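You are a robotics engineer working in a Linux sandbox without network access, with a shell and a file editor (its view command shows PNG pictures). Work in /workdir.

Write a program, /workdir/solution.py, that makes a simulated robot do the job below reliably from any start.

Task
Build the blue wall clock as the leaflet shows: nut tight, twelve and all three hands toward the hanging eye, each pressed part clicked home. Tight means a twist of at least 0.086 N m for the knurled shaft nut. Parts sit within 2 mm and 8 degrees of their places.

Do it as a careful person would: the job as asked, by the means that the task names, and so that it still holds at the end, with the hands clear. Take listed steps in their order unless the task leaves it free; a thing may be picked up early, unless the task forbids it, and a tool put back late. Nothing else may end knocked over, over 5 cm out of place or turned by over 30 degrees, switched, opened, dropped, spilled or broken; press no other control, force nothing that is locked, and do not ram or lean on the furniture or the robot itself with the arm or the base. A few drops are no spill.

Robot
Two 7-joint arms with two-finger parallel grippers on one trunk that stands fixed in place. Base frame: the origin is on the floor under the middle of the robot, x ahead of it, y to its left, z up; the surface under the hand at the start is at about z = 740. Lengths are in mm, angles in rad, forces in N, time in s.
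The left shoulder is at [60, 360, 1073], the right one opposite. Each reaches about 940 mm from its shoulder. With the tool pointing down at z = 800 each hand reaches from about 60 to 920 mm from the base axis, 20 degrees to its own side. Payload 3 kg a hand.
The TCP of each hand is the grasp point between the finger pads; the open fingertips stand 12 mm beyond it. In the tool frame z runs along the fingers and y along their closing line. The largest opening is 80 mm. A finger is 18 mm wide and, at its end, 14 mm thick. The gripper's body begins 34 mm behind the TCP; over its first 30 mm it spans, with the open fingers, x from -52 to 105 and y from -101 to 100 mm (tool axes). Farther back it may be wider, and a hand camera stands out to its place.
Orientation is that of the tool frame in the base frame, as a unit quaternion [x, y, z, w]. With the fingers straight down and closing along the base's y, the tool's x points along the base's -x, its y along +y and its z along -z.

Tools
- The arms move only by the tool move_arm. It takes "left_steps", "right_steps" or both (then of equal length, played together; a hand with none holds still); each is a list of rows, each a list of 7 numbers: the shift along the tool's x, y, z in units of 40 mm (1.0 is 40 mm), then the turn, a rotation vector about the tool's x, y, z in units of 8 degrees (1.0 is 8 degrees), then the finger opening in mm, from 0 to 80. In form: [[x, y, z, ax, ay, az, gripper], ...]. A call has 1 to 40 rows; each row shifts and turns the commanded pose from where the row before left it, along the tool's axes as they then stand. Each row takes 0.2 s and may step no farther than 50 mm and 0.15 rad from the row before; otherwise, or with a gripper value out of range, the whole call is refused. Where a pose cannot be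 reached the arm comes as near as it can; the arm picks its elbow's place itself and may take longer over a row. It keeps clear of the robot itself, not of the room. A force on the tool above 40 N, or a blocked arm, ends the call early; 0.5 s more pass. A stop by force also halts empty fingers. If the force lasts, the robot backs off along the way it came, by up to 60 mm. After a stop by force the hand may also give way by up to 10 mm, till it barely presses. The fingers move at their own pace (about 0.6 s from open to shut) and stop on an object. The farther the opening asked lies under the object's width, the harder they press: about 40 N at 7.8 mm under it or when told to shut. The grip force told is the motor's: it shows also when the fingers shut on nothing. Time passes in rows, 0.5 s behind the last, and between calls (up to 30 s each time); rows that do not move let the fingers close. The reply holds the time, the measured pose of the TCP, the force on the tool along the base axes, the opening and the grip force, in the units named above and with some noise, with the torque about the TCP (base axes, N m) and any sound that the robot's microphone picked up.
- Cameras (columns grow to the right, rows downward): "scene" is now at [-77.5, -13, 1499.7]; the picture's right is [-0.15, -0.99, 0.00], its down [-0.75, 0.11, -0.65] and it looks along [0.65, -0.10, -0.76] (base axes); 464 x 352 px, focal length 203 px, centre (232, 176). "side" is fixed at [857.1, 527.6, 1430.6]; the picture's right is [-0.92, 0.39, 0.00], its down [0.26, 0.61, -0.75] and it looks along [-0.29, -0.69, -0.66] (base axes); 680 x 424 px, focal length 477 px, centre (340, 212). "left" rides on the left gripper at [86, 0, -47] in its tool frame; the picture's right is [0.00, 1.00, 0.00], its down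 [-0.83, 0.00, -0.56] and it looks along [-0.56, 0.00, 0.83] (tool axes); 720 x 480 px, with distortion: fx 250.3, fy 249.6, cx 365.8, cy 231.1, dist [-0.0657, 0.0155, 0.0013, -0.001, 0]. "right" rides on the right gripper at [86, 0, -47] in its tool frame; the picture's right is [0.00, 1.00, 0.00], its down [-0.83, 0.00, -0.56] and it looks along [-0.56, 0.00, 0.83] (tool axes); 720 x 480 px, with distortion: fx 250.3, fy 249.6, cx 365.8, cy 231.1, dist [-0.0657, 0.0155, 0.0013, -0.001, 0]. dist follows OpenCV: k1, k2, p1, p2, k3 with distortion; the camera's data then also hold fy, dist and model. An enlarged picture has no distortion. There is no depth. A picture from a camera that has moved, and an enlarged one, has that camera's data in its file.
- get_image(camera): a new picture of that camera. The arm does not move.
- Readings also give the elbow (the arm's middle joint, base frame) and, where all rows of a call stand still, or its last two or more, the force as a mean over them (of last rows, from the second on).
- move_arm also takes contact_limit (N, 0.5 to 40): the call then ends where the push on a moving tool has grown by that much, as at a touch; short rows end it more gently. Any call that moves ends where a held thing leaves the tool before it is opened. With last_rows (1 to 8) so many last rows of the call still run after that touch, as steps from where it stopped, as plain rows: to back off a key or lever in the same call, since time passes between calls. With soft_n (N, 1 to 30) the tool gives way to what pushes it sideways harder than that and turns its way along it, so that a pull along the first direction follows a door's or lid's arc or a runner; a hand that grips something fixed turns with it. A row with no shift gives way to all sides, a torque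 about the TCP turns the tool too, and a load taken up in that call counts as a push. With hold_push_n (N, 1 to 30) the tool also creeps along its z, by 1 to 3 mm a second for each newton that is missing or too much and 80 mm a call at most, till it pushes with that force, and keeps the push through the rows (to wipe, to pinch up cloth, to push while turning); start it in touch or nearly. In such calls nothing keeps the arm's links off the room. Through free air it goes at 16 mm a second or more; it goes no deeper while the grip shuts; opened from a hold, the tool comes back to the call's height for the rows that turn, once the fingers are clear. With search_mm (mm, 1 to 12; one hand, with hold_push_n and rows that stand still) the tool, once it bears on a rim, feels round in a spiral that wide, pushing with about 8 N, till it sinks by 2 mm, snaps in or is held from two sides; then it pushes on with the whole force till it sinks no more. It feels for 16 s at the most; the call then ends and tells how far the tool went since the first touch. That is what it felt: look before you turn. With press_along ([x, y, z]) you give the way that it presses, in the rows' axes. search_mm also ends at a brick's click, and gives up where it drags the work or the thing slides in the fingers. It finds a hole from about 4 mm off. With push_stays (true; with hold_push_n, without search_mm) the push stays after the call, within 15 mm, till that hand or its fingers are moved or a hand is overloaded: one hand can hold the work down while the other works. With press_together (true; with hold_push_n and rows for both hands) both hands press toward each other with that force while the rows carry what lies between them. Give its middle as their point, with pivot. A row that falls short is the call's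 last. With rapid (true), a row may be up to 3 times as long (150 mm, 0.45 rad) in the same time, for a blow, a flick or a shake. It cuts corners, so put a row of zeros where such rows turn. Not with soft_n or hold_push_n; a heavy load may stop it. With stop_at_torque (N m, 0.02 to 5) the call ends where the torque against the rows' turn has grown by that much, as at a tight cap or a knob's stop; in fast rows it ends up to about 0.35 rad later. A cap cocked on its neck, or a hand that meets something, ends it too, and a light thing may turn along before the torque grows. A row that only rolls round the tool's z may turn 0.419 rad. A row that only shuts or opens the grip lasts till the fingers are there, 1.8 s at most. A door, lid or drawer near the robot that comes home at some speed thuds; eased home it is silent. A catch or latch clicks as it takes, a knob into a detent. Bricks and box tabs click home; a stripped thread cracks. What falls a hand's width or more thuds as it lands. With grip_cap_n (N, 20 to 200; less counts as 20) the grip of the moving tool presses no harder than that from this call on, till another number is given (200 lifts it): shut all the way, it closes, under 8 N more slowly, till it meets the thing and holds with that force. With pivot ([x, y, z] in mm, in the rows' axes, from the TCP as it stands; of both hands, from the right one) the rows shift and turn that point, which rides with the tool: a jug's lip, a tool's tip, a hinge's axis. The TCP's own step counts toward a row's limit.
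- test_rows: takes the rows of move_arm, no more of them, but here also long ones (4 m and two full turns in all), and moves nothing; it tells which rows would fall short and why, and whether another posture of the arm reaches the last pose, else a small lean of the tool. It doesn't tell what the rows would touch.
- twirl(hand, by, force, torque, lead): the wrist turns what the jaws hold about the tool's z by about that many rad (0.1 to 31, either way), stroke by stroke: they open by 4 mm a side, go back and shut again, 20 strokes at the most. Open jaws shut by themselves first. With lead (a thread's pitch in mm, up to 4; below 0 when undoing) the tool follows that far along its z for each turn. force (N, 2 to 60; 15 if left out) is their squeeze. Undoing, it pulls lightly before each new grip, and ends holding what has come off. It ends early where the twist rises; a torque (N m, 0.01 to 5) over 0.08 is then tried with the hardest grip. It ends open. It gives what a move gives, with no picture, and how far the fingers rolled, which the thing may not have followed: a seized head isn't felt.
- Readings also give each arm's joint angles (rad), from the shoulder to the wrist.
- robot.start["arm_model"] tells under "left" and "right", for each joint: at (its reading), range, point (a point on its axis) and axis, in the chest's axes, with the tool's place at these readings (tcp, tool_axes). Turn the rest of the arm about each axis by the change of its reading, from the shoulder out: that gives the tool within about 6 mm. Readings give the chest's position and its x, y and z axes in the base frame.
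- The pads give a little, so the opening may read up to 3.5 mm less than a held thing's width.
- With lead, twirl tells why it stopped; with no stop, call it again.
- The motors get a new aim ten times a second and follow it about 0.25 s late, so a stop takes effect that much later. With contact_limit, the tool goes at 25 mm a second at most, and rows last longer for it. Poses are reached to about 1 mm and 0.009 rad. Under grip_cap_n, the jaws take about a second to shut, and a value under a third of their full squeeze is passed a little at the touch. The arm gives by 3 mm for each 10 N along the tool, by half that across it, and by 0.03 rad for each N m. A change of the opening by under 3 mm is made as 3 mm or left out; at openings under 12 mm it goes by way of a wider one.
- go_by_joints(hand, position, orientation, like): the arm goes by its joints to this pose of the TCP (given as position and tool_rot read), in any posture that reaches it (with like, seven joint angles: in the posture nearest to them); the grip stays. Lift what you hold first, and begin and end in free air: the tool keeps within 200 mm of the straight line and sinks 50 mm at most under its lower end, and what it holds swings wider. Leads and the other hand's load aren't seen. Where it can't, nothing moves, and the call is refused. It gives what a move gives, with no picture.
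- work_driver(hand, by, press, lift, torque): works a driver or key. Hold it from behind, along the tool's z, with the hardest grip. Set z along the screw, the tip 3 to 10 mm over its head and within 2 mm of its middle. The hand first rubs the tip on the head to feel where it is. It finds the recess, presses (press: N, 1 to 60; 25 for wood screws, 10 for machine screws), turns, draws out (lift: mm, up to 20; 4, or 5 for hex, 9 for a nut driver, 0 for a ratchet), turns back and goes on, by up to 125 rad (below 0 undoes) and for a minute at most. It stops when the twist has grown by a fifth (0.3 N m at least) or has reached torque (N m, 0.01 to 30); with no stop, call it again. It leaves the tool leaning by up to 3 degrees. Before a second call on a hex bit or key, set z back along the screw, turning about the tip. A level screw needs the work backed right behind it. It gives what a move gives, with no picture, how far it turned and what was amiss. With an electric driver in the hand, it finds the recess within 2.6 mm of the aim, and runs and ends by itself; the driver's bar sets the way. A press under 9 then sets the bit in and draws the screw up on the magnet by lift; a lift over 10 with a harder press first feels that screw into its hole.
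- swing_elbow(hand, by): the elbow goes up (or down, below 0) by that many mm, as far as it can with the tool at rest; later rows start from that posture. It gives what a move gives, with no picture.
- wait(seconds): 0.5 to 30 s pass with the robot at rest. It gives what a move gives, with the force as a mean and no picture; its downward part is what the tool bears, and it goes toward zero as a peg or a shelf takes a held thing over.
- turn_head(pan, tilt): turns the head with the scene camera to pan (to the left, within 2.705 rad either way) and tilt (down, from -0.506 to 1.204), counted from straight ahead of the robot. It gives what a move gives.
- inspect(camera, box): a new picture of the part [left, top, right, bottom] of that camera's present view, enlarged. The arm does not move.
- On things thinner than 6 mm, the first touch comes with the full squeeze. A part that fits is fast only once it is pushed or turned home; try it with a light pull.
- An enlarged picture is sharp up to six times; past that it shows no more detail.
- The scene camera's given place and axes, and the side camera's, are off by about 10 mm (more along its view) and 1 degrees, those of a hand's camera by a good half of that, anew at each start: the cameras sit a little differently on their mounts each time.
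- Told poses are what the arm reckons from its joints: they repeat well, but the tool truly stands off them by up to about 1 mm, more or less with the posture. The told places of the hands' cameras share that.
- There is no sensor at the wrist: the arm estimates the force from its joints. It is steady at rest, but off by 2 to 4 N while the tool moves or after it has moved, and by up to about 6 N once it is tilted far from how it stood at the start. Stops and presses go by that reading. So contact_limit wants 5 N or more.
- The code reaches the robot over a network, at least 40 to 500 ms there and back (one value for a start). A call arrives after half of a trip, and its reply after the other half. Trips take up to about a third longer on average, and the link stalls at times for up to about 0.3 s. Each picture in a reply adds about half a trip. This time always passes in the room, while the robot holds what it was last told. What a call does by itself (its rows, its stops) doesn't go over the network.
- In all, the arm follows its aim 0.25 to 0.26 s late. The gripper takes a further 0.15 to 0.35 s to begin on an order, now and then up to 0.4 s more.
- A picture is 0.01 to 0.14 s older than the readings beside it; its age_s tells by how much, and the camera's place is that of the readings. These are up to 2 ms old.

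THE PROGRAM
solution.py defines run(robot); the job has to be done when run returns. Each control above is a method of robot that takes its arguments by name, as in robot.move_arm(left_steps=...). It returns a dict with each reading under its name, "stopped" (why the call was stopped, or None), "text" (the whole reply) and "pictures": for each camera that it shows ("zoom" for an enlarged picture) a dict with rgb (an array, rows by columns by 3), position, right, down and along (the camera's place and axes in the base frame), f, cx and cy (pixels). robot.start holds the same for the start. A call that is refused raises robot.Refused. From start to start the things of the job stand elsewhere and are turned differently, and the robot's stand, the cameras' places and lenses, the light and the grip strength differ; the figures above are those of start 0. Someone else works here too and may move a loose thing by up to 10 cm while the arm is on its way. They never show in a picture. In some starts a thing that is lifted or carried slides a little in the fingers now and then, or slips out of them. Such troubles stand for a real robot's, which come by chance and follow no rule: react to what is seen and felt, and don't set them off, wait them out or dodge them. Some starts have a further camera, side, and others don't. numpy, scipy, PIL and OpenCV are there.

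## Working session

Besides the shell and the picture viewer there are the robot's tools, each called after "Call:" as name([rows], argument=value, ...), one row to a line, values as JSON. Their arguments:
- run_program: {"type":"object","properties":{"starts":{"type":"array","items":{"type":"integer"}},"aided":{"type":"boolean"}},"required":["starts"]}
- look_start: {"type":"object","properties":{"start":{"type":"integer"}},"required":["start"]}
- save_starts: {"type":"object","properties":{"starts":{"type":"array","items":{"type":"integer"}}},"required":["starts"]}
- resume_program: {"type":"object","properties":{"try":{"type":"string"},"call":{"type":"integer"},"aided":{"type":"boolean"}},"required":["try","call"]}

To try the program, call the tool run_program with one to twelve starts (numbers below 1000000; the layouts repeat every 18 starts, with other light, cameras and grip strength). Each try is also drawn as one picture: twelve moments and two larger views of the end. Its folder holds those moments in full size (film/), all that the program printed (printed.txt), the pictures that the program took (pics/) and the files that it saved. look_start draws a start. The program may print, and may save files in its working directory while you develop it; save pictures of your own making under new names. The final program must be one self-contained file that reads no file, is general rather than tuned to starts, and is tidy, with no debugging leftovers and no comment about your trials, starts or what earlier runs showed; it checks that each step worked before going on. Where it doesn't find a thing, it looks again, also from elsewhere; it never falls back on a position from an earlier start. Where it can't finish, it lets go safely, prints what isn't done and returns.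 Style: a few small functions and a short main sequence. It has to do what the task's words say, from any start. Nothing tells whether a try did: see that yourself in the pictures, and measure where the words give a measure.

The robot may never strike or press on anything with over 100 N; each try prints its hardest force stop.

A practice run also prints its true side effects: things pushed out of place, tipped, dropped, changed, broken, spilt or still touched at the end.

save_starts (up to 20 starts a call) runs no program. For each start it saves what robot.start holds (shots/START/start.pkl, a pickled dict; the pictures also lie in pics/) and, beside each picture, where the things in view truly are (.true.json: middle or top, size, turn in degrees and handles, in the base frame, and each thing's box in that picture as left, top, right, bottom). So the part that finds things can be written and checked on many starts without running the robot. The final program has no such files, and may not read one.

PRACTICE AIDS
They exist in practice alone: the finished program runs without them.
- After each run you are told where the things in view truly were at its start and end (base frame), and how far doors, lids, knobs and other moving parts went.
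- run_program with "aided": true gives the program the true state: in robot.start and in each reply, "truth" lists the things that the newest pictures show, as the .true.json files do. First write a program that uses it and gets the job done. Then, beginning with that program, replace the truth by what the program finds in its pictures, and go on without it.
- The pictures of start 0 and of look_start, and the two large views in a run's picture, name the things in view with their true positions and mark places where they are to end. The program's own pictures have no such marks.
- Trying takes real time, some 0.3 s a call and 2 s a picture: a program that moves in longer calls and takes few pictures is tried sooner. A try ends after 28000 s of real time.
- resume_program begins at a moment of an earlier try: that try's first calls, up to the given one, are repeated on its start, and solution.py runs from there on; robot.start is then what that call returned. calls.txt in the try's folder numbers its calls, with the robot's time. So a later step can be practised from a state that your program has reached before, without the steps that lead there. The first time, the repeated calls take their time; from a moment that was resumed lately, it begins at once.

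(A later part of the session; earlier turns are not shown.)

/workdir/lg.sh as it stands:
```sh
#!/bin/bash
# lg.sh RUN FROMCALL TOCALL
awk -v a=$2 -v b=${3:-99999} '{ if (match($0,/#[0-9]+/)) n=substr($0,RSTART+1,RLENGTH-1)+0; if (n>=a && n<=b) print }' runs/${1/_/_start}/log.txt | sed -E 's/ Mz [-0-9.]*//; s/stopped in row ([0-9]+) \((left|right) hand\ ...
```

```bash
cd /workdir; for s in 0 5 14; do echo "--- $s"; n=$(grep -m1 -B1 'left the fingers' runs/018_start$s/log.txt | grep -o '#[0-9]*' | head -1 | tr -d '#'); W=170 ./lg.sh 018_$s $((n-8)) $((n+12)); done; grep -h EXP runs/018*/log.txt
```

```text
--- 0
  #238 r [560.1 117.2 786.4 | 45.0] w30.2/30 g0 F -0.8 0.7 -0.7
  #239 r [559.9 115.9 783.8 | 44.9] w30.2/30 g0 F -0.6 0.7 -1.4
  #240 r [560.0 116.6 771.0 | 45.0] w30.2/30 g0 F -1.7 -0.1 0.1 contact=8
  #241 r [560.1 116.6 770.6 | 44.9] w18.7/0 g19 F -0.2 0.1 2.3 grip_ca=20
  #242 r [560.1 116.6 770.6 | 44.9] w18.7/0 g20 F -0.1 0.2 2.3
   grabbed [560.09 116.12 760.68 | -135.0] cost 79 right
hand#243 brass washer [-0.32 -0.05 -10.08 | -179.9] q0.72 was [-0.33 -0.34 -9.92 | -179.9] free [ 0.29 -0.05 10.1 ]
  #244 r [560.0 115.9 779.4 | 44.9] w18.7/0 g20 F 0.8 0.6 0.2
  #245 r [560.1 115.5 815.1 | 44.9] w13.7/0 g0 F 1.6 0.9 -2.6  | stopped in row 2 (right hand): the held thing left the tool
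==== #245 insert brass washer clock [735.57 -13.48 740.12 | -105.5]
  #246 r [749.2 -6.4 879.2 | 29.3] w0.0/0 g28 F 0.4 1.7 -0.2
!! brass washer: it has left the fingers
  #247 r [749.0 -6.3 879.2 | 29.3] w0.0/0 g28 F 0.5 1.7 -0.2 seconds=0.6
  #248 r [749.1 -6.3 879.2 | 29.3] w0.0/0 g28 F 0.5 1.6 -0.1
  #249 r [749.1 -6.3 879.2 | 29.3] w6.1/6 g0 F 0.4 1.6 -0.1
  #250 r [749.1 -6.4 914.2 | 29.3] w6.1/6 g0 F 0.9 0.3 -1.0
  #251 r [629.1 -67.8 1010.7 | -0.3 15.1 -0.3] w6.1/6 g0 F 1.3 2.1 -0.9
likely#252 brass washer r130 [(0.61, 789, -123), (0.6, 790, -10), (0.54, 878, 61), (0.33, 869, 123), (0.31, 852, -124), (0.28, 878, -123)]
see#253 seek brass washer [808.21 -5.49 726.49 | -0.0 -0.3 3.4] q0.24 d[17.48 4.98 -33.51 | -0.0 -0.3 3.4]
see#254 seek brass washer [812.31 -128.78 727.55 | -0.0 1.1 -0.4] q0.26 d[22.57 -5.32 -32.45 | -0.0 1.1 -0.4]
see#255 seek brass washer [906.72 68.33 726.8 | -0.0 2.3 0.1] q0.33 d[27.98 6.79 -33.2 | -0.0 2.3 0.1]
likely#256 brass washer r330 [(0.19, 559, 62), (0.15, 445, 119), (0.15, 445, 64)]
see#257 seek brass washer [559.92 74.39 729.55 | -0.0 1.9 0.1] q0.93 d[0.18 11.85 -30.45 | -0.0 1.9 0.1]
==== #257 grab brass washer clock [735.57 -13.48 740.12 | -105.5]
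  #258 r [601.5 117.4 791.9 | 45.5] w29.9/30 g0 F -0.3 1.5 -0.5
--- 5
  #179 l [547.4 342.3 769.8 | -0.0] w20.9/0 g18 F -2.1 0.0 1.6 grip_ca=20
  #180 l [547.4 342.3 769.8 | -0.0] w20.9/0 g18 F -2.1 0.0 1.6
   grabbed [548.01 342.7 759.32 | -0.0] cost 54 left
hand#181 rubber washer [0.63 0.01 -10.05 | 0.0] q0.89 was [0.61 0.36 -10.49 | -0.0] free [-0.92 -0.03 10.23]
  #182 l [547.7 342.5 778.9 | -0.0] w20.9/0 g18 F -3.3 0.8 1.4
  #183 l [547.8 342.6 813.3 | -0.0] w20.9/0 g18 F 0.7 0.9 -0.4
==== #183 insert rubber washer clock [714.51 136.06 740.4 | -90.0]
  #184 l [774.0 122.9 840.4 | -14.7] w20.9/0 g17 F -2.3 1.6 0.5
see#185 see_clock movement [713.79 136.1 743.97 | -90.0] q0.93 d[-0.04 -0.71 -0.73 | -0.0]
hand#186 rubber washer [0.63 0.01 -10.05 | 0.0] q0.03 was [0.63 0.01 -10.05 | 0.0] free [-0.38 -0.46 11.17]
  #187 l [769.1 123.7 838.0 | -14.7] w0.0/0 g9 F -2.3 1.7 -0.3  | stopped in row 1 (left hand): the held thing left the tool
!! rubber washer: it has left the fingers
  #188 l [769.1 123.7 837.9 | -14.7] w0.0/0 g10 F -2.5 1.9 -0.5 seconds=0.6
  #189 l [769.1 123.7 838.0 | -14.7] w0.0/0 g9 F -2.5 2.0 -0.4
  #190 l [769.1 123.7 837.9 | -14.7] w6.1/6 g0 F -2.5 2.0 -0.4
  #191 l [768.9 123.6 873.2 | -14.7] w6.1/6 g0 F -3.3 1.8 0.0
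  #192 l [667.3 158.1 1009.8 | 0.1 14.9 -0.2] w6.1/6 g0 F -1.3 -0.8 -1.5
likely#193 rubber washer r130 [(0.87, 762, 98)]
see#194 seek rubber washer [762.7 98.0 759.96 | 0.0 -0.5 -0.5] q1.0 d[-0.02 -0.57 -0.04 | 0.0 -0.5 -0.5]
==== #194 grab rubber washer clock [713.79 136.1 739.67 | -90.0]
  #195 l [787.4 94.8 823.5 | -15.2] w29.9/30 g0 F -0.5 1.5 -0.3
see#196 sight_up rubber washer [762.19 98.46 762.71 | -15.0] q1.0 d[-0.58 0.3 2.76 | 0.0]
  #197 l [762.3 98.4 797.2 | -15.1] w29.9/30 g0 F 0.7 0.2 0.4
see#198 sight_up rubber washer [762.5 98.81 763.26 | -15.0] q1.0 d[0.21 0.41 0.55 | 0.0]
  #199 l [761.4 98.0 789.2 | -15.1] w29.9/30 g0 F -0.5 0.3 1.2
--- 14
  #215 l [538.0 375.4 783.2 | -0.2] w30.0/30 g0 F 0.7 0.3 0.8
  #216 l [537.7 375.5 781.8 | -0.2] w30.0/30 g0 F 1.0 0.3 1.8
  #217 l [538.5 375.2 769.5 | -0.2] w30.0/30 g0 F 0.2 0.5 1.7 contact=8
  #218 l [538.5 375.2 769.4 | -0.2] w20.8/0 g21 F 0.1 0.5 1.6 grip_ca=20
  #219 l [538.5 375.2 769.4 | -0.2] w20.8/0 g21 F 0.2 0.6 1.5
   grabbed [538.47 375.24 759.28 | -0.0] cost 54 left
hand#220 rubber washer [-0.02 0.02 -9.64 | 0.2 -0.0 -0.5] q0.92 was [-0.05 0.02 -10.12 | 0.2] free [-0.1   0.02  9.71]
  #221 l [538.5 375.4 778.2 | -0.2] w20.8/0 g21 F 0.0 0.3 -2.3
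  #222 l [538.6 375.8 813.4 | -0.2] w20.8/0 g21 F -0.2 0.9 -1.4
==== #222 insert rubber washer clock [712.96 144.62 740.49 | -79.6]
  #223 l [637.5 270.0 840.1 | -10.4] w0.0/0 g0 F 1.3 1.7 -1.5  | stopped in row 5 (left hand): the held thing left the tool
!! rubber washer: it has left the fingers
  #224 l [637.5 270.0 839.9 | -10.4] w0.0/0 g0 F 1.4 0.7 -0.8 seconds=0.6
  #225 l [637.5 270.0 840.0 | -10.4] w0.0/0 g0 F 1.3 0.7 -0.8
  #226 l [637.5 270.0 840.0 | -10.4] w6.1/6 g0 F 1.4 0.7 -0.8
  #227 l [637.1 270.0 875.0 | -10.4] w6.1/6 g0 F 0.9 0.4 -1.7
  #228 l [637.7 270.0 1010.7 | -0.1 15.1 -0.3] w6.1/6 g0 F -0.6 0.2 -2.0
likely#229 rubber washer r130 [(0.23, 597, 319)]
see#230 seek rubber washer [597.95 319.82 761.65 | 0.0 0.6 0.5] q0.17 d[0.51 -0.17 1.65 | 0.0 0.6 0.5]
likely#231 rubber washer r330 [(0.16, 596, 320)]
see#232 seek rubber washer [597.99 319.66 761.6 | -0.0 0.5 0.3] q0.17 d[1.05 -1.33 1.6 | -0.0 0.5 0.3]
  #233 l [507.3 269.8 1009.5 | 0.2 15.1 0.4] w6.1/6 g0 F -1.5 0.9 -0.6
likely#234 rubber washer r130 [(0.17, 584, 318)]
see#235 seek rubber washer [595.47 327.33 731.33 | 0.0] q0.14 d[11.03 8.34 -28.67 | 0.0]
EXP dial click False
EXP dial click False
EXP N 5 tool 23.79 clock 10.35
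EXP N 5 tool 23.96 clock 15.66
EXP N 10 tool 23.98 clock 0.09
EXP N 10 tool 23.78 clock 0.13
EXP N 20 tool 23.67 clock 0.19
EXP N 20 tool 23.9 clock 0.21
EXP N 30 tool 24.44 clock 0.1
EXP N 30 tool 23.49 clock 0.22
EXP dial click False
EXP N 5 tool 24.11 clock 0.21
EXP N 5 tool 23.93 clock 0.35
EXP N 10 tool 23.87 clock 0.16
EXP N 10 tool 24.1 clock 0.13
EXP N 20 tool 23.81 clock 0.03
EXP N 20 tool 24.06 clock -0.07
EXP N 30 tool 23.92 clock 0.13
EXP N 30 tool 24.25 clock -0.02
```

```bash
cd /workdir; sed -n '/insert nut/,/build_in stud/p' runs/018_start12/log.txt | grep -v 'see#.*see_clock' | sed -E 's/; the commanded pose is now the measured one//; s/ t[0-9.]+ / /; s/hold_pu/P/; s/ +\| *$//' | cut -c1-150 | awk 'NR<24 || NR>78' | head -90; grep -c crack runs/018_start{12,2}/log.txt
```

```text
==== #277 insert nut clock [590.20 97.77 739.95 | -73.1 -0.0 0.0]
  #278 l [628.50 77.90 881.20 | -28.1 -0.3 0.3] w16.3/0 g43 F -0.9 0.8 0.8 Mz -0.33
hand#280 nut [-0.59 0.01 -12.73 | 0.0 -0.6 0.2] q0.89 was [-0.57 -0.01 -12.70 | 0.0 -0.5 0.3] free [ 0.88  0.   12.56]
  #281 l [591.00 97.40 801.70 | -28.1 -0.2 0.3] w16.3/0 g43 F -0.5 -0.2 1.1 Mz -0.21
hand#283 nut [-0.60 0.01 -12.71 | 0.0 -0.7 0.1] q0.89 was [-0.59 0.01 -12.73 | 0.0 -0.6 0.2] free [ 0.8 -0.  12.6]
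  #284 l [591.10 97.50 796.60 | -28.6 0.3 0.1] w16.3/0 g43 F -0.7 -0.7 1.6 Mz -0.2
   off after settle [-0.36 -0.11 17.71 | 44.6 -0.4 0.2]
  #285 l [594.90 98.50 783.70 | -29.5 0.2 -0.1] w16.3/0 g43 F -3.9 6.2 7.8 Mz -0.4 P=8 search_=3 | the left tool went since the first touch: [4.2, 0.6
   off after stay [-0.20 3.81 4.81 | 43.6 -0.4 0.1]
  #286 l [594.90 98.40 783.70 | -29.5 0.2 -0.1] w16.3/0 g43 F -3.8 6.0 7.7 Mz -0.4
  #287 l [594.90 98.30 783.80 | -28.6 0.1 -0.0] w16.3/0 g43 F -2.0 3.7 3.4 Mz -0.44
  #288 l [594.00 97.30 783.10 | -28.6 0.1 -0.0] w22.4/22 g0 F -1.8 -0.1 1.3 Mz -0.27
  #289 l [593.30 97.30 818.20 | -28.6 0.1 -0.0] w22.4/22 g0 F 0.0 1.2 2.3 Mz -0.36
==== #289 fasten nut clock [590.74 97.52 739.68 | -73.1 -0.0 0.0]
==== #289 check nut clock [590.74 97.52 739.68 | -73.1 -0.0 0.0]
see#291 check nut [593.36 99.18 772.81 | -75.8 -0.0 0.0] q0.92 moved [-1.10 -0.82 3.53 | -0.0 -0.0 0.0] 1.9s
   check z 6.18
==== #291 screw_down nut clock [594.42 98.32 740.13 | -75.8 -0.0 0.0]
  #292 l [594.80 97.90 783.90 | 73.8 -0.1 0.2] w28.3/28 g0 F -0.4 -0.6 1.0 Mz -0.3
  #293 l [594.90 98.20 781.70 | 73.7 -0.1 0.2] w28.3/28 g0 F -0.8 -0.5 1.3 Mz -0.23
  #294 l [594.90 98.10 781.90 | 73.7 -0.1 0.2] w16.9/0 g43 F -1.3 -0.6 1.7 Mz -0.23 grip_ca=200
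  #295 l [594.90 98.10 781.90 | 73.7 -0.1 0.2] w16.9/0 g43 F -1.8 -0.2 4.2 Mz -0.23 P=5
  #296 l [594.60 98.40 781.80 | 23.8 -0.0 0.2] w16.9/0 g42 F -2.8 0.8 5.1 Mz -0.23 P=5
  #380 l [593.20 97.00 781.50 | -176.3 -0.2 -0.0] w16.3/0 g43 F -1.6 -0.3 5.0 Mz -0.33 P=5
  #382 l [593.30 97.00 781.60 | 133.5 0.0 0.1] w16.3/0 g43 F 0.4 -0.6 4.2 Mz -0.37 P=5
  #384 l [593.30 97.00 781.60 | 133.5 -0.0 0.0] w16.3/0 g44 F 0.4 0.6 4.1 Mz -0.38
  #385 l [593.30 97.00 781.60 | 133.5 -0.0 0.0] w16.5/0 g43 F 0.8 0.0 1.5 Mz -0.39
  #386 l [593.40 97.00 781.60 | 133.5 -0.3 0.4] w28.5/28 g0 F -0.7 0.1 0.5 Mz -0.41
  #387 l [593.10 97.30 785.00 | 74.2 0.2 -0.0] w28.5/28 g0 F -2.3 0.4 0.7 Mz -0.38
  #388 l [593.10 96.90 782.00 | 74.1 0.2 -0.0] w28.5/28 g0 F -0.9 1.1 3.0 Mz -0.23
  #389 l [593.30 97.40 780.90 | 74.0 0.2 -0.0] w28.5/28 g0 F -0.8 0.9 1.9 Mz -0.21
  #390 l [593.50 97.40 781.00 | 74.1 0.2 -0.0] w16.5/0 g43 F -0.3 0.2 2.2 Mz -0.22 grip_ca=200
  #391 l [593.50 97.40 781.00 | 74.0 0.2 -0.0] w16.5/0 g43 F -2.1 1.1 6.8 Mz -0.23 P=5
  #392 l [593.40 97.30 780.90 | 23.8 -0.2 -0.2] w16.5/0 g43 F -2.2 0.8 6.9 Mz -0.21 P=5
  #394 l [593.40 97.20 780.80 | -26.2 -0.2 -0.1] w16.5/0 g43 F -1.7 1.5 3.4 Mz -0.33 P=5
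  #396 l [593.50 97.20 780.70 | -76.4 -0.1 -0.1] w16.5/0 g43 F -0.9 1.1 3.7 Mz -0.14 P=5
  #398 l [593.40 97.10 780.50 | -126.3 -0.1 0.1] w16.5/0 g43 F 0.1 1.2 3.8 Mz -0.21 P=5
  #400 l [593.40 97.00 780.40 | -176.1 -0.0 0.1] w16.5/0 g44 F -3.0 2.2 7.6 Mz -0.27 P=5
  #402 l [593.10 97.00 780.40 | 133.8 0.0 0.1] w16.5/0 g43 F -0.7 0.5 4.3 Mz -0.18 P=5
  #404 l [593.10 96.90 780.40 | 133.8 0.0 0.1] w16.5/0 g43 F -0.7 0.8 4.6 Mz -0.17
  #405 l [593.00 97.10 780.40 | 133.7 0.0 0.1] w16.5/0 g44 F 0.1 -1.8 1.1 Mz -0.18
  #406 l [592.90 97.20 780.40 | 133.7 0.0 0.1] w27.6/28 g0 F -0.8 0.4 1.4 Mz -0.16
  #407 l [592.70 97.70 784.00 | 73.7 0.2 -0.1] w27.6/28 g0 F -0.8 1.6 2.4 Mz -0.32
  #408 l [592.80 96.60 782.40 | 73.6 0.2 -0.1] w27.6/28 g0 F -0.7 0.9 1.6 Mz -0.17
  #409 l [592.70 96.60 781.10 | 73.6 0.2 -0.1] w27.6/28 g0 F 0.3 0.4 1.7 Mz -0.1
  #410 l [592.90 96.60 781.30 | 74.1 0.2 -0.1] w16.3/0 g43 F 1.2 -0.2 1.6 Mz -0.11 grip_ca=200
  #411 l [592.90 96.60 781.30 | 74.1 0.2 -0.1] w16.3/0 g43 F -0.6 0.8 5.8 Mz -0.1 P=5
  #412 l [592.70 96.80 781.10 | 23.5 -0.1 -0.1] w16.3/0 g43 F -3.5 0.3 4.0 Mz -0.37 P=5
  #414 l [592.90 97.30 781.20 | -26.3 -0.0 -0.1] w16.3/0 g43 F -2.7 1.9 4.6 Mz -0.31 P=5
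  #416 l [593.30 97.40 781.10 | -76.4 0.1 -0.1] w16.3/0 g43 F -3.0 3.3 3.4 Mz -0.16 P=5
  #418 l [593.70 96.90 781.10 | -126.5 0.1 -0.1] w16.3/0 g42 F -1.1 0.4 4.4 Mz -0.2 P=5
  #420 l [593.60 96.50 780.90 | -176.4 0.2 -0.1] w16.3/0 g43 F -1.7 1.4 5.7 Mz -0.16 P=5
  #422 l [593.10 95.90 780.80 | 133.3 0.3 0.0] w16.3/0 g43 F -2.1 -1.4 6.5 Mz -0.36 P=5
  #424 l [593.20 96.00 780.80 | 133.3 0.3 0.0] w16.3/0 g43 F -2.0 -1.1 6.1 Mz -0.39
  #425 l [593.10 96.10 780.80 | 133.6 0.3 0.0] w16.5/0 g43 F -0.9 -2.5 2.1 Mz -0.39
  #426 l [593.20 96.80 780.80 | 133.6 0.3 0.0] w28.5/28 g0 F -3.0 0.2 0.6 Mz -0.44
  #427 l [592.90 96.90 785.20 | 73.7 -0.2 0.1] w28.5/28 g0 F 0.7 0.2 0.4 Mz -0.47
  #428 l [592.80 96.20 781.90 | 73.6 -0.2 0.1] w28.5/28 g0 F -0.5 0.4 0.1 Mz -0.3
  #429 l [592.90 96.40 780.80 | 73.6 -0.2 0.1] w28.5/28 g0 F -0.8 -0.6 2.1 Mz -0.34
  #430 l [592.80 96.50 780.90 | 73.6 -0.2 0.1] w16.3/0 g43 F -1.1 -0.2 2.1 Mz -0.34 grip_ca=200
  #431 l [592.80 96.50 780.90 | 73.6 -0.2 0.1] w16.3/0 g43 F -1.8 0.4 6.6 Mz -0.35 P=5
  #432 l [592.70 96.60 780.80 | 23.4 -0.3 0.2] w16.3/0 g43 F -2.4 1.2 5.6 Mz -0.3 P=5
  #434 l [593.50 95.90 780.70 | -26.2 -0.2 0.2] w16.3/0 g44 F -0.5 2.5 5.1 Mz -0.13 P=5
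  #436 l [593.50 95.90 780.70 | -26.4 -0.2 0.2] w16.3/0 g43 F -0.4 2.5 5.0 Mz -0.22
  #437 l [592.80 96.30 780.60 | -26.6 -0.4 -0.0] w16.3/0 g43 F 2.3 -0.1 1.4 Mz -0.38
  #438 l [592.80 96.50 780.60 | -26.5 -0.1 0.2] w28.3/28 g0 F -0.1 0.8 0.6 Mz -0.39
  #439 l [592.80 96.90 815.20 | -26.5 -0.1 0.2] w28.3/28 g0 F 0.0 1.1 -0.8 Mz -0.57
  #440 l [593.90 95.60 784.60 | 74.0 0.0 0.2] w28.3/28 g0 F -1.3 0.6 2.0 Mz -0.12
  #441 l [593.90 95.50 780.90 | 73.9 0.0 0.2] w28.3/28 g0 F -0.5 0.7 1.4 Mz -0.13
  #442 l [593.80 95.50 781.00 | 73.9 0.0 0.2] w16.3/0 g43 F -2.0 0.7 1.6 Mz -0.12 grip_ca=200
  #444 l [593.80 95.40 781.00 | 73.9 0.0 0.2] w16.3/0 g43 F -1.8 0.9 4.2 Mz -0.13 P=5
  #445 l [594.10 95.10 780.80 | 50.1 -0.1 -0.0] w16.3/0 g43 F 0.7 1.2 5.4 Mz -0.22 P=5
EXP N 5 tool 23.79 clock 10.35
  #447 l [594.00 95.10 780.80 | 50.1 -0.1 -0.0] w16.3/0 g43 F 0.6 1.4 5.3 Mz -0.25 P=5
  #448 l [594.20 94.80 780.70 | 26.1 -0.1 0.1] w16.3/0 g42 F 0.7 1.0 5.6 Mz -0.26 P=5
EXP N 5 tool 23.96 clock 15.66
  #450 l [594.10 94.80 780.70 | 26.0 -0.1 0.1] w16.3/0 g43 F -0.5 2.1 9.6 Mz -0.33 P=10
  #451 l [593.90 95.10 779.30 | 2.1 -0.1 -0.0] w16.3/0 g43 F -1.6 0.8 10.0 Mz -0.05 P=10
EXP N 10 tool 23.98 clock 0.09
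  #453 l [594.00 95.10 779.20 | 1.9 -0.1 -0.0] w16.3/0 g43 F -1.6 0.6 10.0 Mz -0.07 P=10
  #454 l [594.00 94.90 778.80 | -21.8 -0.2 0.0] w16.5/0 g43 F 1.5 2.6 9.0 Mz -0.13 P=10
EXP N 10 tool 23.78 clock 0.13
  #456 l [594.10 94.80 778.80 | -22.0 -0.4 -0.0] w16.5/0 g43 F -2.8 4.9 19.6 Mz -0.19 P=20
  #457 l [594.80 94.60 778.80 | -45.6 -0.2 0.1] w16.5/0 g43 F -2.4 4.7 19.2 Mz -0.11 P=20
EXP N 20 tool 23.67 clock 0.19
  #459 l [594.90 94.50 778.80 | -45.8 -0.2 0.1] w16.5/0 g42 F -2.4 4.8 19.0 Mz -0.19 P=20
  #460 l [595.40 93.80 778.70 | -69.6 -0.1 0.1] w16.3/0 g43 F -1.2 2.2 20.5 Mz -0.2 P=20
EXP N 20 tool 23.9 clock 0.21
  #462 l [595.60 93.70 778.70 | -69.9 0.1 0.1] w16.3/0 g43 F -4.4 4.1 29.3 Mz -0.3 P=30
  #463 l [595.10 92.00 778.60 | -94.5 -0.2 0.1] w16.5/0 g43 F -3.8 -0.1 28.7 Mz -0.23 P=30
runs/018_start12/log.txt:0
runs/018_start2/log.txt:0
```

```bash
cd /workdir; ls; wc -l src/*
```

```text
__pycache__
base.py
dev.py
dialcal.pkl
dialmarks.pkl
dialmarks2.pkl
e1.py
ed.py
fing.pkl
lay.py
lg.sh
lib.py
mk.sh
mock.py
mock2.py
mont.py
mounts.pkl
mx.sh
old
ov.py
pics
reach.py
runs
sh.py
shots
solution.py
src
start0
sv.py
t1.py
t10.py
t11.py
t12.py
t13.py
t14.py
t15.py
t16.py
t17.py
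t18.py
t19.py
t2.py
t20.py
t21.py
t22.py
t23.py
t24.py
t25.py
t26.py
t3.py
t4.py
t5.py
t6.py
t7.py
t8.py
t9.py
x1.py
x2.py
x3.py
x4.py
x5.py
x6.py
xh.py
y1.py
y2.py
   76 src/a_geom.py
  189 src/b_vision.py
   47 src/b_where.py
  113 src/c_models.py
   99 src/c_parts.py
  167 src/d_arm.py
  162 src/e_bench.py
  248 src/f_steps.py
  109 src/z_debug.py
 1210 total
```

```bash
cd /workdir; cat src/a_geom.py src/c_parts.py src/d_arm.py
```

```text
"""Builds the blue wall clock as its leaflet shows.

Each part is found roughly by its colour and then exactly by fitting a model of its edges to an
enlarged picture of a hand camera. The same fit on the fingers tells how that camera is mounted.
Lengths are in mm, angles in degrees, poses are 4 x 4 matrices. A part's own frame has z up and
y toward twelve o'clock.
"""
import collections
import contextlib
import dataclasses
import itertools
import math
import re

import cv2
import numpy as np
from scipy import ndimage
from scipy.spatial.transform import Rotation


class Trouble(Exception):
    """A step did not work."""


class Missing(Trouble):
    """A part is not where it was."""


class Stuck(Exception):
    """The job cannot go on."""


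# ---------------------------------------------------------------- poses

def pose(x=0.0, y=0.0, z=0.0, yaw=0.0, pitch=0.0, roll=0.0):
    m = np.eye(4)
    m[:3, :3] = Rotation.from_euler('ZYX', [yaw, pitch, roll], degrees=True).as_matrix()
    m[:3, 3] = x, y, z
    return m


inv = np.linalg.inv
norm = np.linalg.norm


def carry(m, points):
    return np.asarray(points, float) @ m[:3, :3].T + m[:3, 3]


def wrap(angle, period=360.0):
    return (angle + period / 2) % period - period / 2


def yaw_of(m):
    return math.degrees(math.atan2(-m[0, 1], m[1, 1]))


def lean_of(m):
    return math.degrees(math.acos(min(1.0, abs(m[2, 2]))))


def level(m):
    return pose(*m[:3, 3], yaw_of(m))


def unrolled(m):
    return pose(*m[:3, 3], math.degrees(math.atan2(m[1, 0], m[0, 0])), -math.degrees(math.asin(m[2, 0])))


def raised(m, dz):
    return pose(z=dz) @ m


def tool_down(point, yaw):
    """The tool pose at a point with the fingers down; at yaw 0 its camera looks ahead."""
    return pose(*point, yaw, 180)


# ---------------------------------------------------------------- the kit

TABLE = 740.0
FACE = 25.7

Grip = collections.namedtuple('Grip', 'pose opening width')


def grips(places, opening, width):
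    """Grips at places (x, y, z, yaw of the tool), each with the hand either way round."""
    return [Grip(tool_down(place[:3], place[3] + turn), opening, width) for place in places for turn in (0, 180)]


def on_wall(radius, z, angles):
    return [(*carry(pose(yaw=angle), (radius, 0, z)), angle + 90) for angle in angles]


@dataclasses.dataclass(eq=False)
class Part:
    name: str
    edges: object
    patches: list
    rest: float             # height of its origin over the table where it lies ready
    top: float              # height of its patches over its origin
    grips: list
    seat: np.ndarray        # its pose in the finished clock's case
    hover: float = 0.0      # so far over its seat it is clear of everything
    rim: float = 0.0        # no higher over its seat it has entered
    push: tuple = ()        # where on it the fingertips press it home, and their opening
    period: int = 360       # turned by so much it is the same; 0 if it is round
    margin: float = 58.0    # the room that it, or what it lies on, takes on the table
    squeeze: float = 200.0
    tight: bool = False     # its way in has to be felt for
    clicks: bool = True
    rolls: bool = False
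    doubt: float = 0.0      # it may lie so much higher or lower than thought, and then also aslant
    pose: np.ndarray = None
    source: np.ndarray = None
    inside: bool = False
    home: bool = False

    def __post_init__(self):
        self.outline = self.edges(np.array([0.0, -1.0, 300.0]))[:, :3]
        self.size = norm(self.outline[:, :2], axis=1).max()
        self.twins = [pose(yaw=angle) for angle in range(0, 360, self.period or 15)]

    def distance(self, point):
        """How far beside the part a point lies."""
        hull = cv2.convexHull(carry(self.pose, self.outline)[:, :2].astype(np.float32))
        return -cv2.pointPolygonTest(hull, (float(point[0]), float(point[1])), True)

    def ways_in(self, frame):
        """The poses in which it is right in a clock at this pose."""
        return [frame @ self.seat @ twin for twin in self.twins[:1 if self.seat[:2, 3].any() else None]]

    def slack(self, side=2.0):
        """How far a fit may move it: along x, y and z, and about these."""
        spread, tilt = self.doubt / 5, 5 * bool(self.doubt)
        return side + spread, side + spread, 1.5 + spread, tilt, tilt, 2 if self.period else 0


def kit():
    """The parts in the leaflet's order."""
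    hub = lambda width: grips([(0, 0, 12.3, 90)], 24, width)
    ring = dict(rest=19, period=0, clicks=False)
    washer = dict(ring, top=1, rim=4.5, squeeze=20)
    hand = dict(rest=19.8, top=0.8, rim=2.4, tight=True)
    return [
        Part('case', case_edges, [Patch(BROWN, 64)], 0, 14, grips(on_wall(65, 25, (0, -90, 180)), 18, 4.4), np.eye(4)),
        Part('movement', movement_edges,
             [Patch(BLACK, 27), Patch(WHITE, 4, 0, (0, 21), (0, 33)), Patch(WHITE, 3, 0, (21, -4)),
              Patch(WHITE, 2.5, 0, (-21.5, -3))], 0, 17, grips([(0, 0, 30, 0), (0, 0, 30, 90)], 24, 6.7),
             pose(z=4.3), hover=11, rim=3.5, push=((0, 0, 17.5), 13), margin=45),
        Part('battery', battery_edges, [Patch(LEAF, 6, 0, (-19, 0), (3, 0)), Patch(BRASS, 6.5, 0, (16.5, 0))], 11, 3,
             grips([(15.5, 0, 9, 0), (-15.5, 0, 9, 0)], 24, 12.9) + grips([(0, 3, 11, 90), (0, -3, 11, 90)], 62, 49),
             pose(0, -18.2, 12.6), hover=20, rim=14.5, push=((0, -2.3, 7), 0), margin=30, rolls=True,
             doubt=6),
        Part('rubber washer', rubber_edges, [Patch(SCARLET, 10.5, 4.5)], grips=grips([(0, 0, 10, 0)], 30, 20.7),
             seat=pose(z=21.8), hover=22, push=((0, 0, 1.7), 11), **washer),
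        Part('dial', dial_edges, [Patch(BLUE, 62)], 14, 8,
             grips(on_wall(62.9, 21.25, [a for a in range(0, 360, 30) if a % 90]), 14, 1.2), pose(z=FACE),
             hover=19, rim=2.5, push=((0, 0, 0), 14), margin=66, clicks=False),
        Part('brass washer', brass_edges, [Patch(BRASS + WHITE, 9.5, 4.5)], grips=grips([(0, 0, 10, 0)], 30, 18.6),
             seat=pose(z=FACE + 0.2), hover=18, push=((0, 0, 0.6), 11), **washer),
        Part('nut', nut_edges, [Patch(WHITE, 8.5, 4.3)], top=5, grips=grips([(0, 0, 13.5, 0)], 28, 16.3),
             seat=pose(z=FACE + 0.8), hover=17.5, rim=5.3, tight=True, **ring),
        *(Part(f'stud at {hour}', stud_edges, [Patch(BRASS + WHITE, 5)], 27, 0, grips([(0, -4.5, 8.2, 90)], 22, 8.9),
               pose(yaw=-30 * hour) @ pose(0, 51.05, FACE + 5.7), hover=8, rim=3, push=((0, -4.5, 0), 0), period=0,
               tight=True) for hour in (12, 3, 6, 9)),
        Part('short hand', short_edges, [Patch(WHITE, 3.5, 0, (0, 7), (0, 28)), Patch(WHITE, 6, 2.5)],
             grips=hub(10.4), seat=pose(z=FACE + 7.8), hover=11.5, push=((0, 0, 2.5), 7.5), **hand),
        Part('long hand', long_edges, [Patch(WHITE, 2.6, 0, (0, 7), (0, 46)), Patch(WHITE, 5.3, 2)],
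             grips=hub(8.9), seat=pose(z=FACE + 11.1), hover=8.5, push=((0, 0, 2.5), 5.5), **hand),
        Part('sweep hand', sweep_edges, [Patch(SCARLET, 1.3, 0, (0, 6), (0, 48)), Patch(SCARLET, 4.3)],
             grips=hub(7.4), seat=pose(z=FACE + 15.3), hover=5, push=((0, 0, 3.3), 0), **hand),
        Part('bezel', bezel_edges, [Patch(BRASS, 67, 60)], 0.5, 12, grips([(78.5, 0, 15, 0)], 20, 7.4),
             pose(z=FACE + 9.2), hover=15, rim=5, push=((0, 0, 13), 60), period=180, margin=84)]


# ---------------------------------------------------------------- the arms

CAMERA = pose(86.2, 0, -47.4, pitch=-34.27) @ pose(yaw=90)
REACH = 790.0
CRAMPED = 285.0
TIP = 12.0


class Arm:
    """One arm with its hand camera; grasp is the pose of what it holds, in the tool's frame."""

    def __init__(self, robot, side):
        self.robot, self.side = robot, side
        self.shoulder = np.array([60.0, 360.0 if side == 'left' else -360.0])
        self.lens = robot.start['pictures'][side]
        self.mount = CAMERA
        self.opening = 80.0
        self.clicked = False
        self.grasp, self.held_width = None, 0.0
        self.read(robot.start)

    def hear(self, reply):
        for sound in re.findall('snap|click|pop', ' '.join(re.findall('heard.*', reply['text']))):
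            self.clicked = sound != 'pop'
        return reply

    def read(self, reply):
        get = lambda name: np.array(reply[f'{self.side}_{name}'], float)
        self.tool = pose(*get('position'))
        self.tool[:3, :3] = Rotation.from_quat(get('tool_rot')).as_matrix()
        self.force, self.width = get('force'), float(get('gripper_width'))
        return self.hear(reply)

    def play(self, rows, **options):
        """Tells whether the rows ran to their end."""
        rows = [[*map(float, row), self.opening] for row in rows]
        reply = self.read(self.robot.move_arm(**{f'{self.side}_steps': rows}, **options))
        if self.grasp is not None and not self.holds():
            raise Missing('it has left the fingers')
        return not reply['stopped']

    def move(self, *goals, step=40.0, **options):
        """Moves through the goals in rows of at most a step; tells whether it went all the way."""
        rows = []
        for here, goal in zip((self.tool, *goals), goals):
            shift = goal[:3, 3] - here[:3, 3]
            turn = Rotation.from_matrix(here[:3, :3].T @ goal[:3, :3]).as_rotvec()
            n = max(1, math.ceil(norm(shift) / step), math.ceil(norm(turn) / 0.14))
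            for k in range(n):
                axes = here[:3, :3] @ Rotation.from_rotvec(turn * k / n).as_matrix()
                rows.append(np.r_[shift @ axes / n / 40, np.degrees(turn) / n / 8])
        return all(self.play(rows[first:first + 40], **options) for first in range(0, len(rows), 40))

    def stay(self, seconds, **options):
        self.play(np.zeros((round(seconds / 0.2), 6)), **options)

    def lift(self, height, step=25.0):
        self.move(raised(self.tool, height), step=step)

    def lower(self, depth, step=1.5, limit=6):
        """Goes down till it touches something."""
        return not self.move(raised(self.tool, -depth), step=step, contact_limit=limit)

    def span(self, m):
        return norm(m[:2, 3] - self.shoulder)

    def twist(self, m):
        """The wrist's angle at a pose of the tool."""
        return wrap(yaw_of(m) - bearing(m[:3, 3], self.shoulder) + 45) - 45

    def effort(self, m):
        """How awkward a pose of the tool is; it should not lean to the side where the hand is long."""
        twist, span = self.twist(m), self.span(m)
        beyond = span > REACH or span < 235 or not -205 < twist < 115
        return 0.02 * span + max(0, span - 740, CRAMPED - span) + 0.1 * abs(twist) + 150 * (m[2, 0] < -0.1) + 1000 * beyond

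    def near(self, m, reach=REACH - 15):
        """The pose nearest to this one that is well within reach."""
        return pose(*(m[:2, 3] - self.shoulder) * (np.clip(self.span(m), CRAMPED, reach) / self.span(m) - 1)) @ m

    def travel(self, goal, height=TABLE + 100):
        """Goes up, across and down to a goal, turning the wrist the way it has room."""
        height = max(height, min(self.tool[2, 3], goal[2, 3]))
        ends = [np.r_[m[:2, 3], max(height, m[2, 3]), self.twist(m)] for m in (self.tool, goal)]
        way = [self.near(tool_down(p[:3], p[3] + bearing(p, self.shoulder)), REACH) for p in np.linspace(*ends, 4)]
        if norm(ends[0] - ends[1]) < 60:
            way = [way[0], way[-1]]
        if not self.move(*way[int(self.tool[2, 3] > height - 1):], goal, step=45) or norm((self.tool - goal)[:3, 3]) > 15:
            raise Trouble(f'the {self.side} arm did not get through')

    def park(self):
        self.travel(tool_down((420, math.copysign(520, self.shoulder[1]), TABLE + 340), 0), TABLE + 220)

    def settle(self, goal, point=(0, 0, 0)):
        """Corrects till a point of the tool is where it would be at the goal."""
        for _ in range(3):
            miss = carry(goal, point) - carry(self.tool, point)
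            if np.abs(miss).max() < 0.6:
                break
            self.move(pose(*0.8 * miss * (np.abs(miss) > 0.5)) @ self.tool)

    def grip(self, opening, **options):
        self.opening = min(80.0, float(opening))
        self.stay(0.6 if opening else 1.0, **options)

    def holds(self):
        return self.grasp is not None and 0.4 * self.held_width < self.width < self.held_width + 2.5

    def press(self):
        """Presses down ever harder, giving way sideways, till something clicks or the arm stops."""
        inward = (self.shoulder - self.tool[:2, 3]) / self.span(self.tool)
        for _ in range(9):
            depth = 2.3 if self.force[2] < 31 else 7.0
            give = 0.15 * self.force[:2] + 0.12 * depth * inward
            if self.clicked or not self.move(pose(*give, -depth) @ self.tool, step=2.5):
                break

    def ease(self):
        """Takes the load off the tool."""
        self.stay(0.2)
        for _ in range(3):
            if self.force[2] > 4:
                self.move(pose(*0.15 * self.force[:2], 0.3 * self.force[2]) @ self.tool, step=4)

    def release(self, gap=6.0):
        self.grasp = None
        self.ease()
        self.grip(self.width + gap)
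        self.lift(35)

    def look(self, points, margin):
        """An enlarged picture of some points and so many mm around them."""
        q = carry(inv(self.tool @ self.mount), points)
        slopes = q[:, :2] / q[:, 2:].clip(20)
        k1, k2 = self.lens['dist'][:2]
        r2 = (slopes ** 2).sum(1, keepdims=True).clip(0, 3)
        uv = self.lens['f'] * slopes * (1 + k1 * r2 + k2 * r2 ** 2) + [self.lens['cx'], self.lens['cy']]
        low, high = uv.min(0).clip(0, [720, 480]), uv.max(0).clip(0, [720, 480])
        half = (high - low) / 2 + margin * self.lens['f'] / q[:, 2].clip(20).mean()
        half = np.array([1.5, 1.0]) * np.clip(max(half / [1.5, 1.0]), 30, 240)
        centre = ((low + high) / 2).clip(half, [720, 480] - half)
        return self.picture(np.r_[centre - half, centre + half])

    def picture(self, box=(0, 0, 720, 480)):
        zoom = self.hear(self.robot.inspect(camera=self.side, box=[round(v) for v in box]))['pictures']['zoom']
        axes = Rotation.from_matrix(np.c_[zoom['right'], zoom['down'], zoom['along']]).as_matrix()
        self.tool = self.tool.copy()
        self.tool[:3, :3] = axes @ CAMERA[:3, :3].T
        return zoom

    def view(self, picture):
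        return View(picture, self.tool, self.mount, self.width)

    def calibrate(self):
        """Finds the camera's true place on the hand from pictures of the fingers."""
        sights = []
        for opening in (16, 50, 80):
            self.grip(opening)
            self.stay(0.2)
            picture = self.picture([250 - opening, 250 - opening / 8, 470 + opening, 420 + opening * 0.7])
            sights.append((View(picture, np.eye(4), CAMERA), fingers(self.width)))
        rough, _ = locate(sights[1:2], np.eye(4), (14, 14, 18), (3, 3, 3, 0.5, 0.5, 0.5), step=2)
        found, agree = fit(sights, rough, (3, 3, 3, 1, 1, 1), 1.5)
        self.mount = inv(found) @ CAMERA
        return agree > 0.6
```

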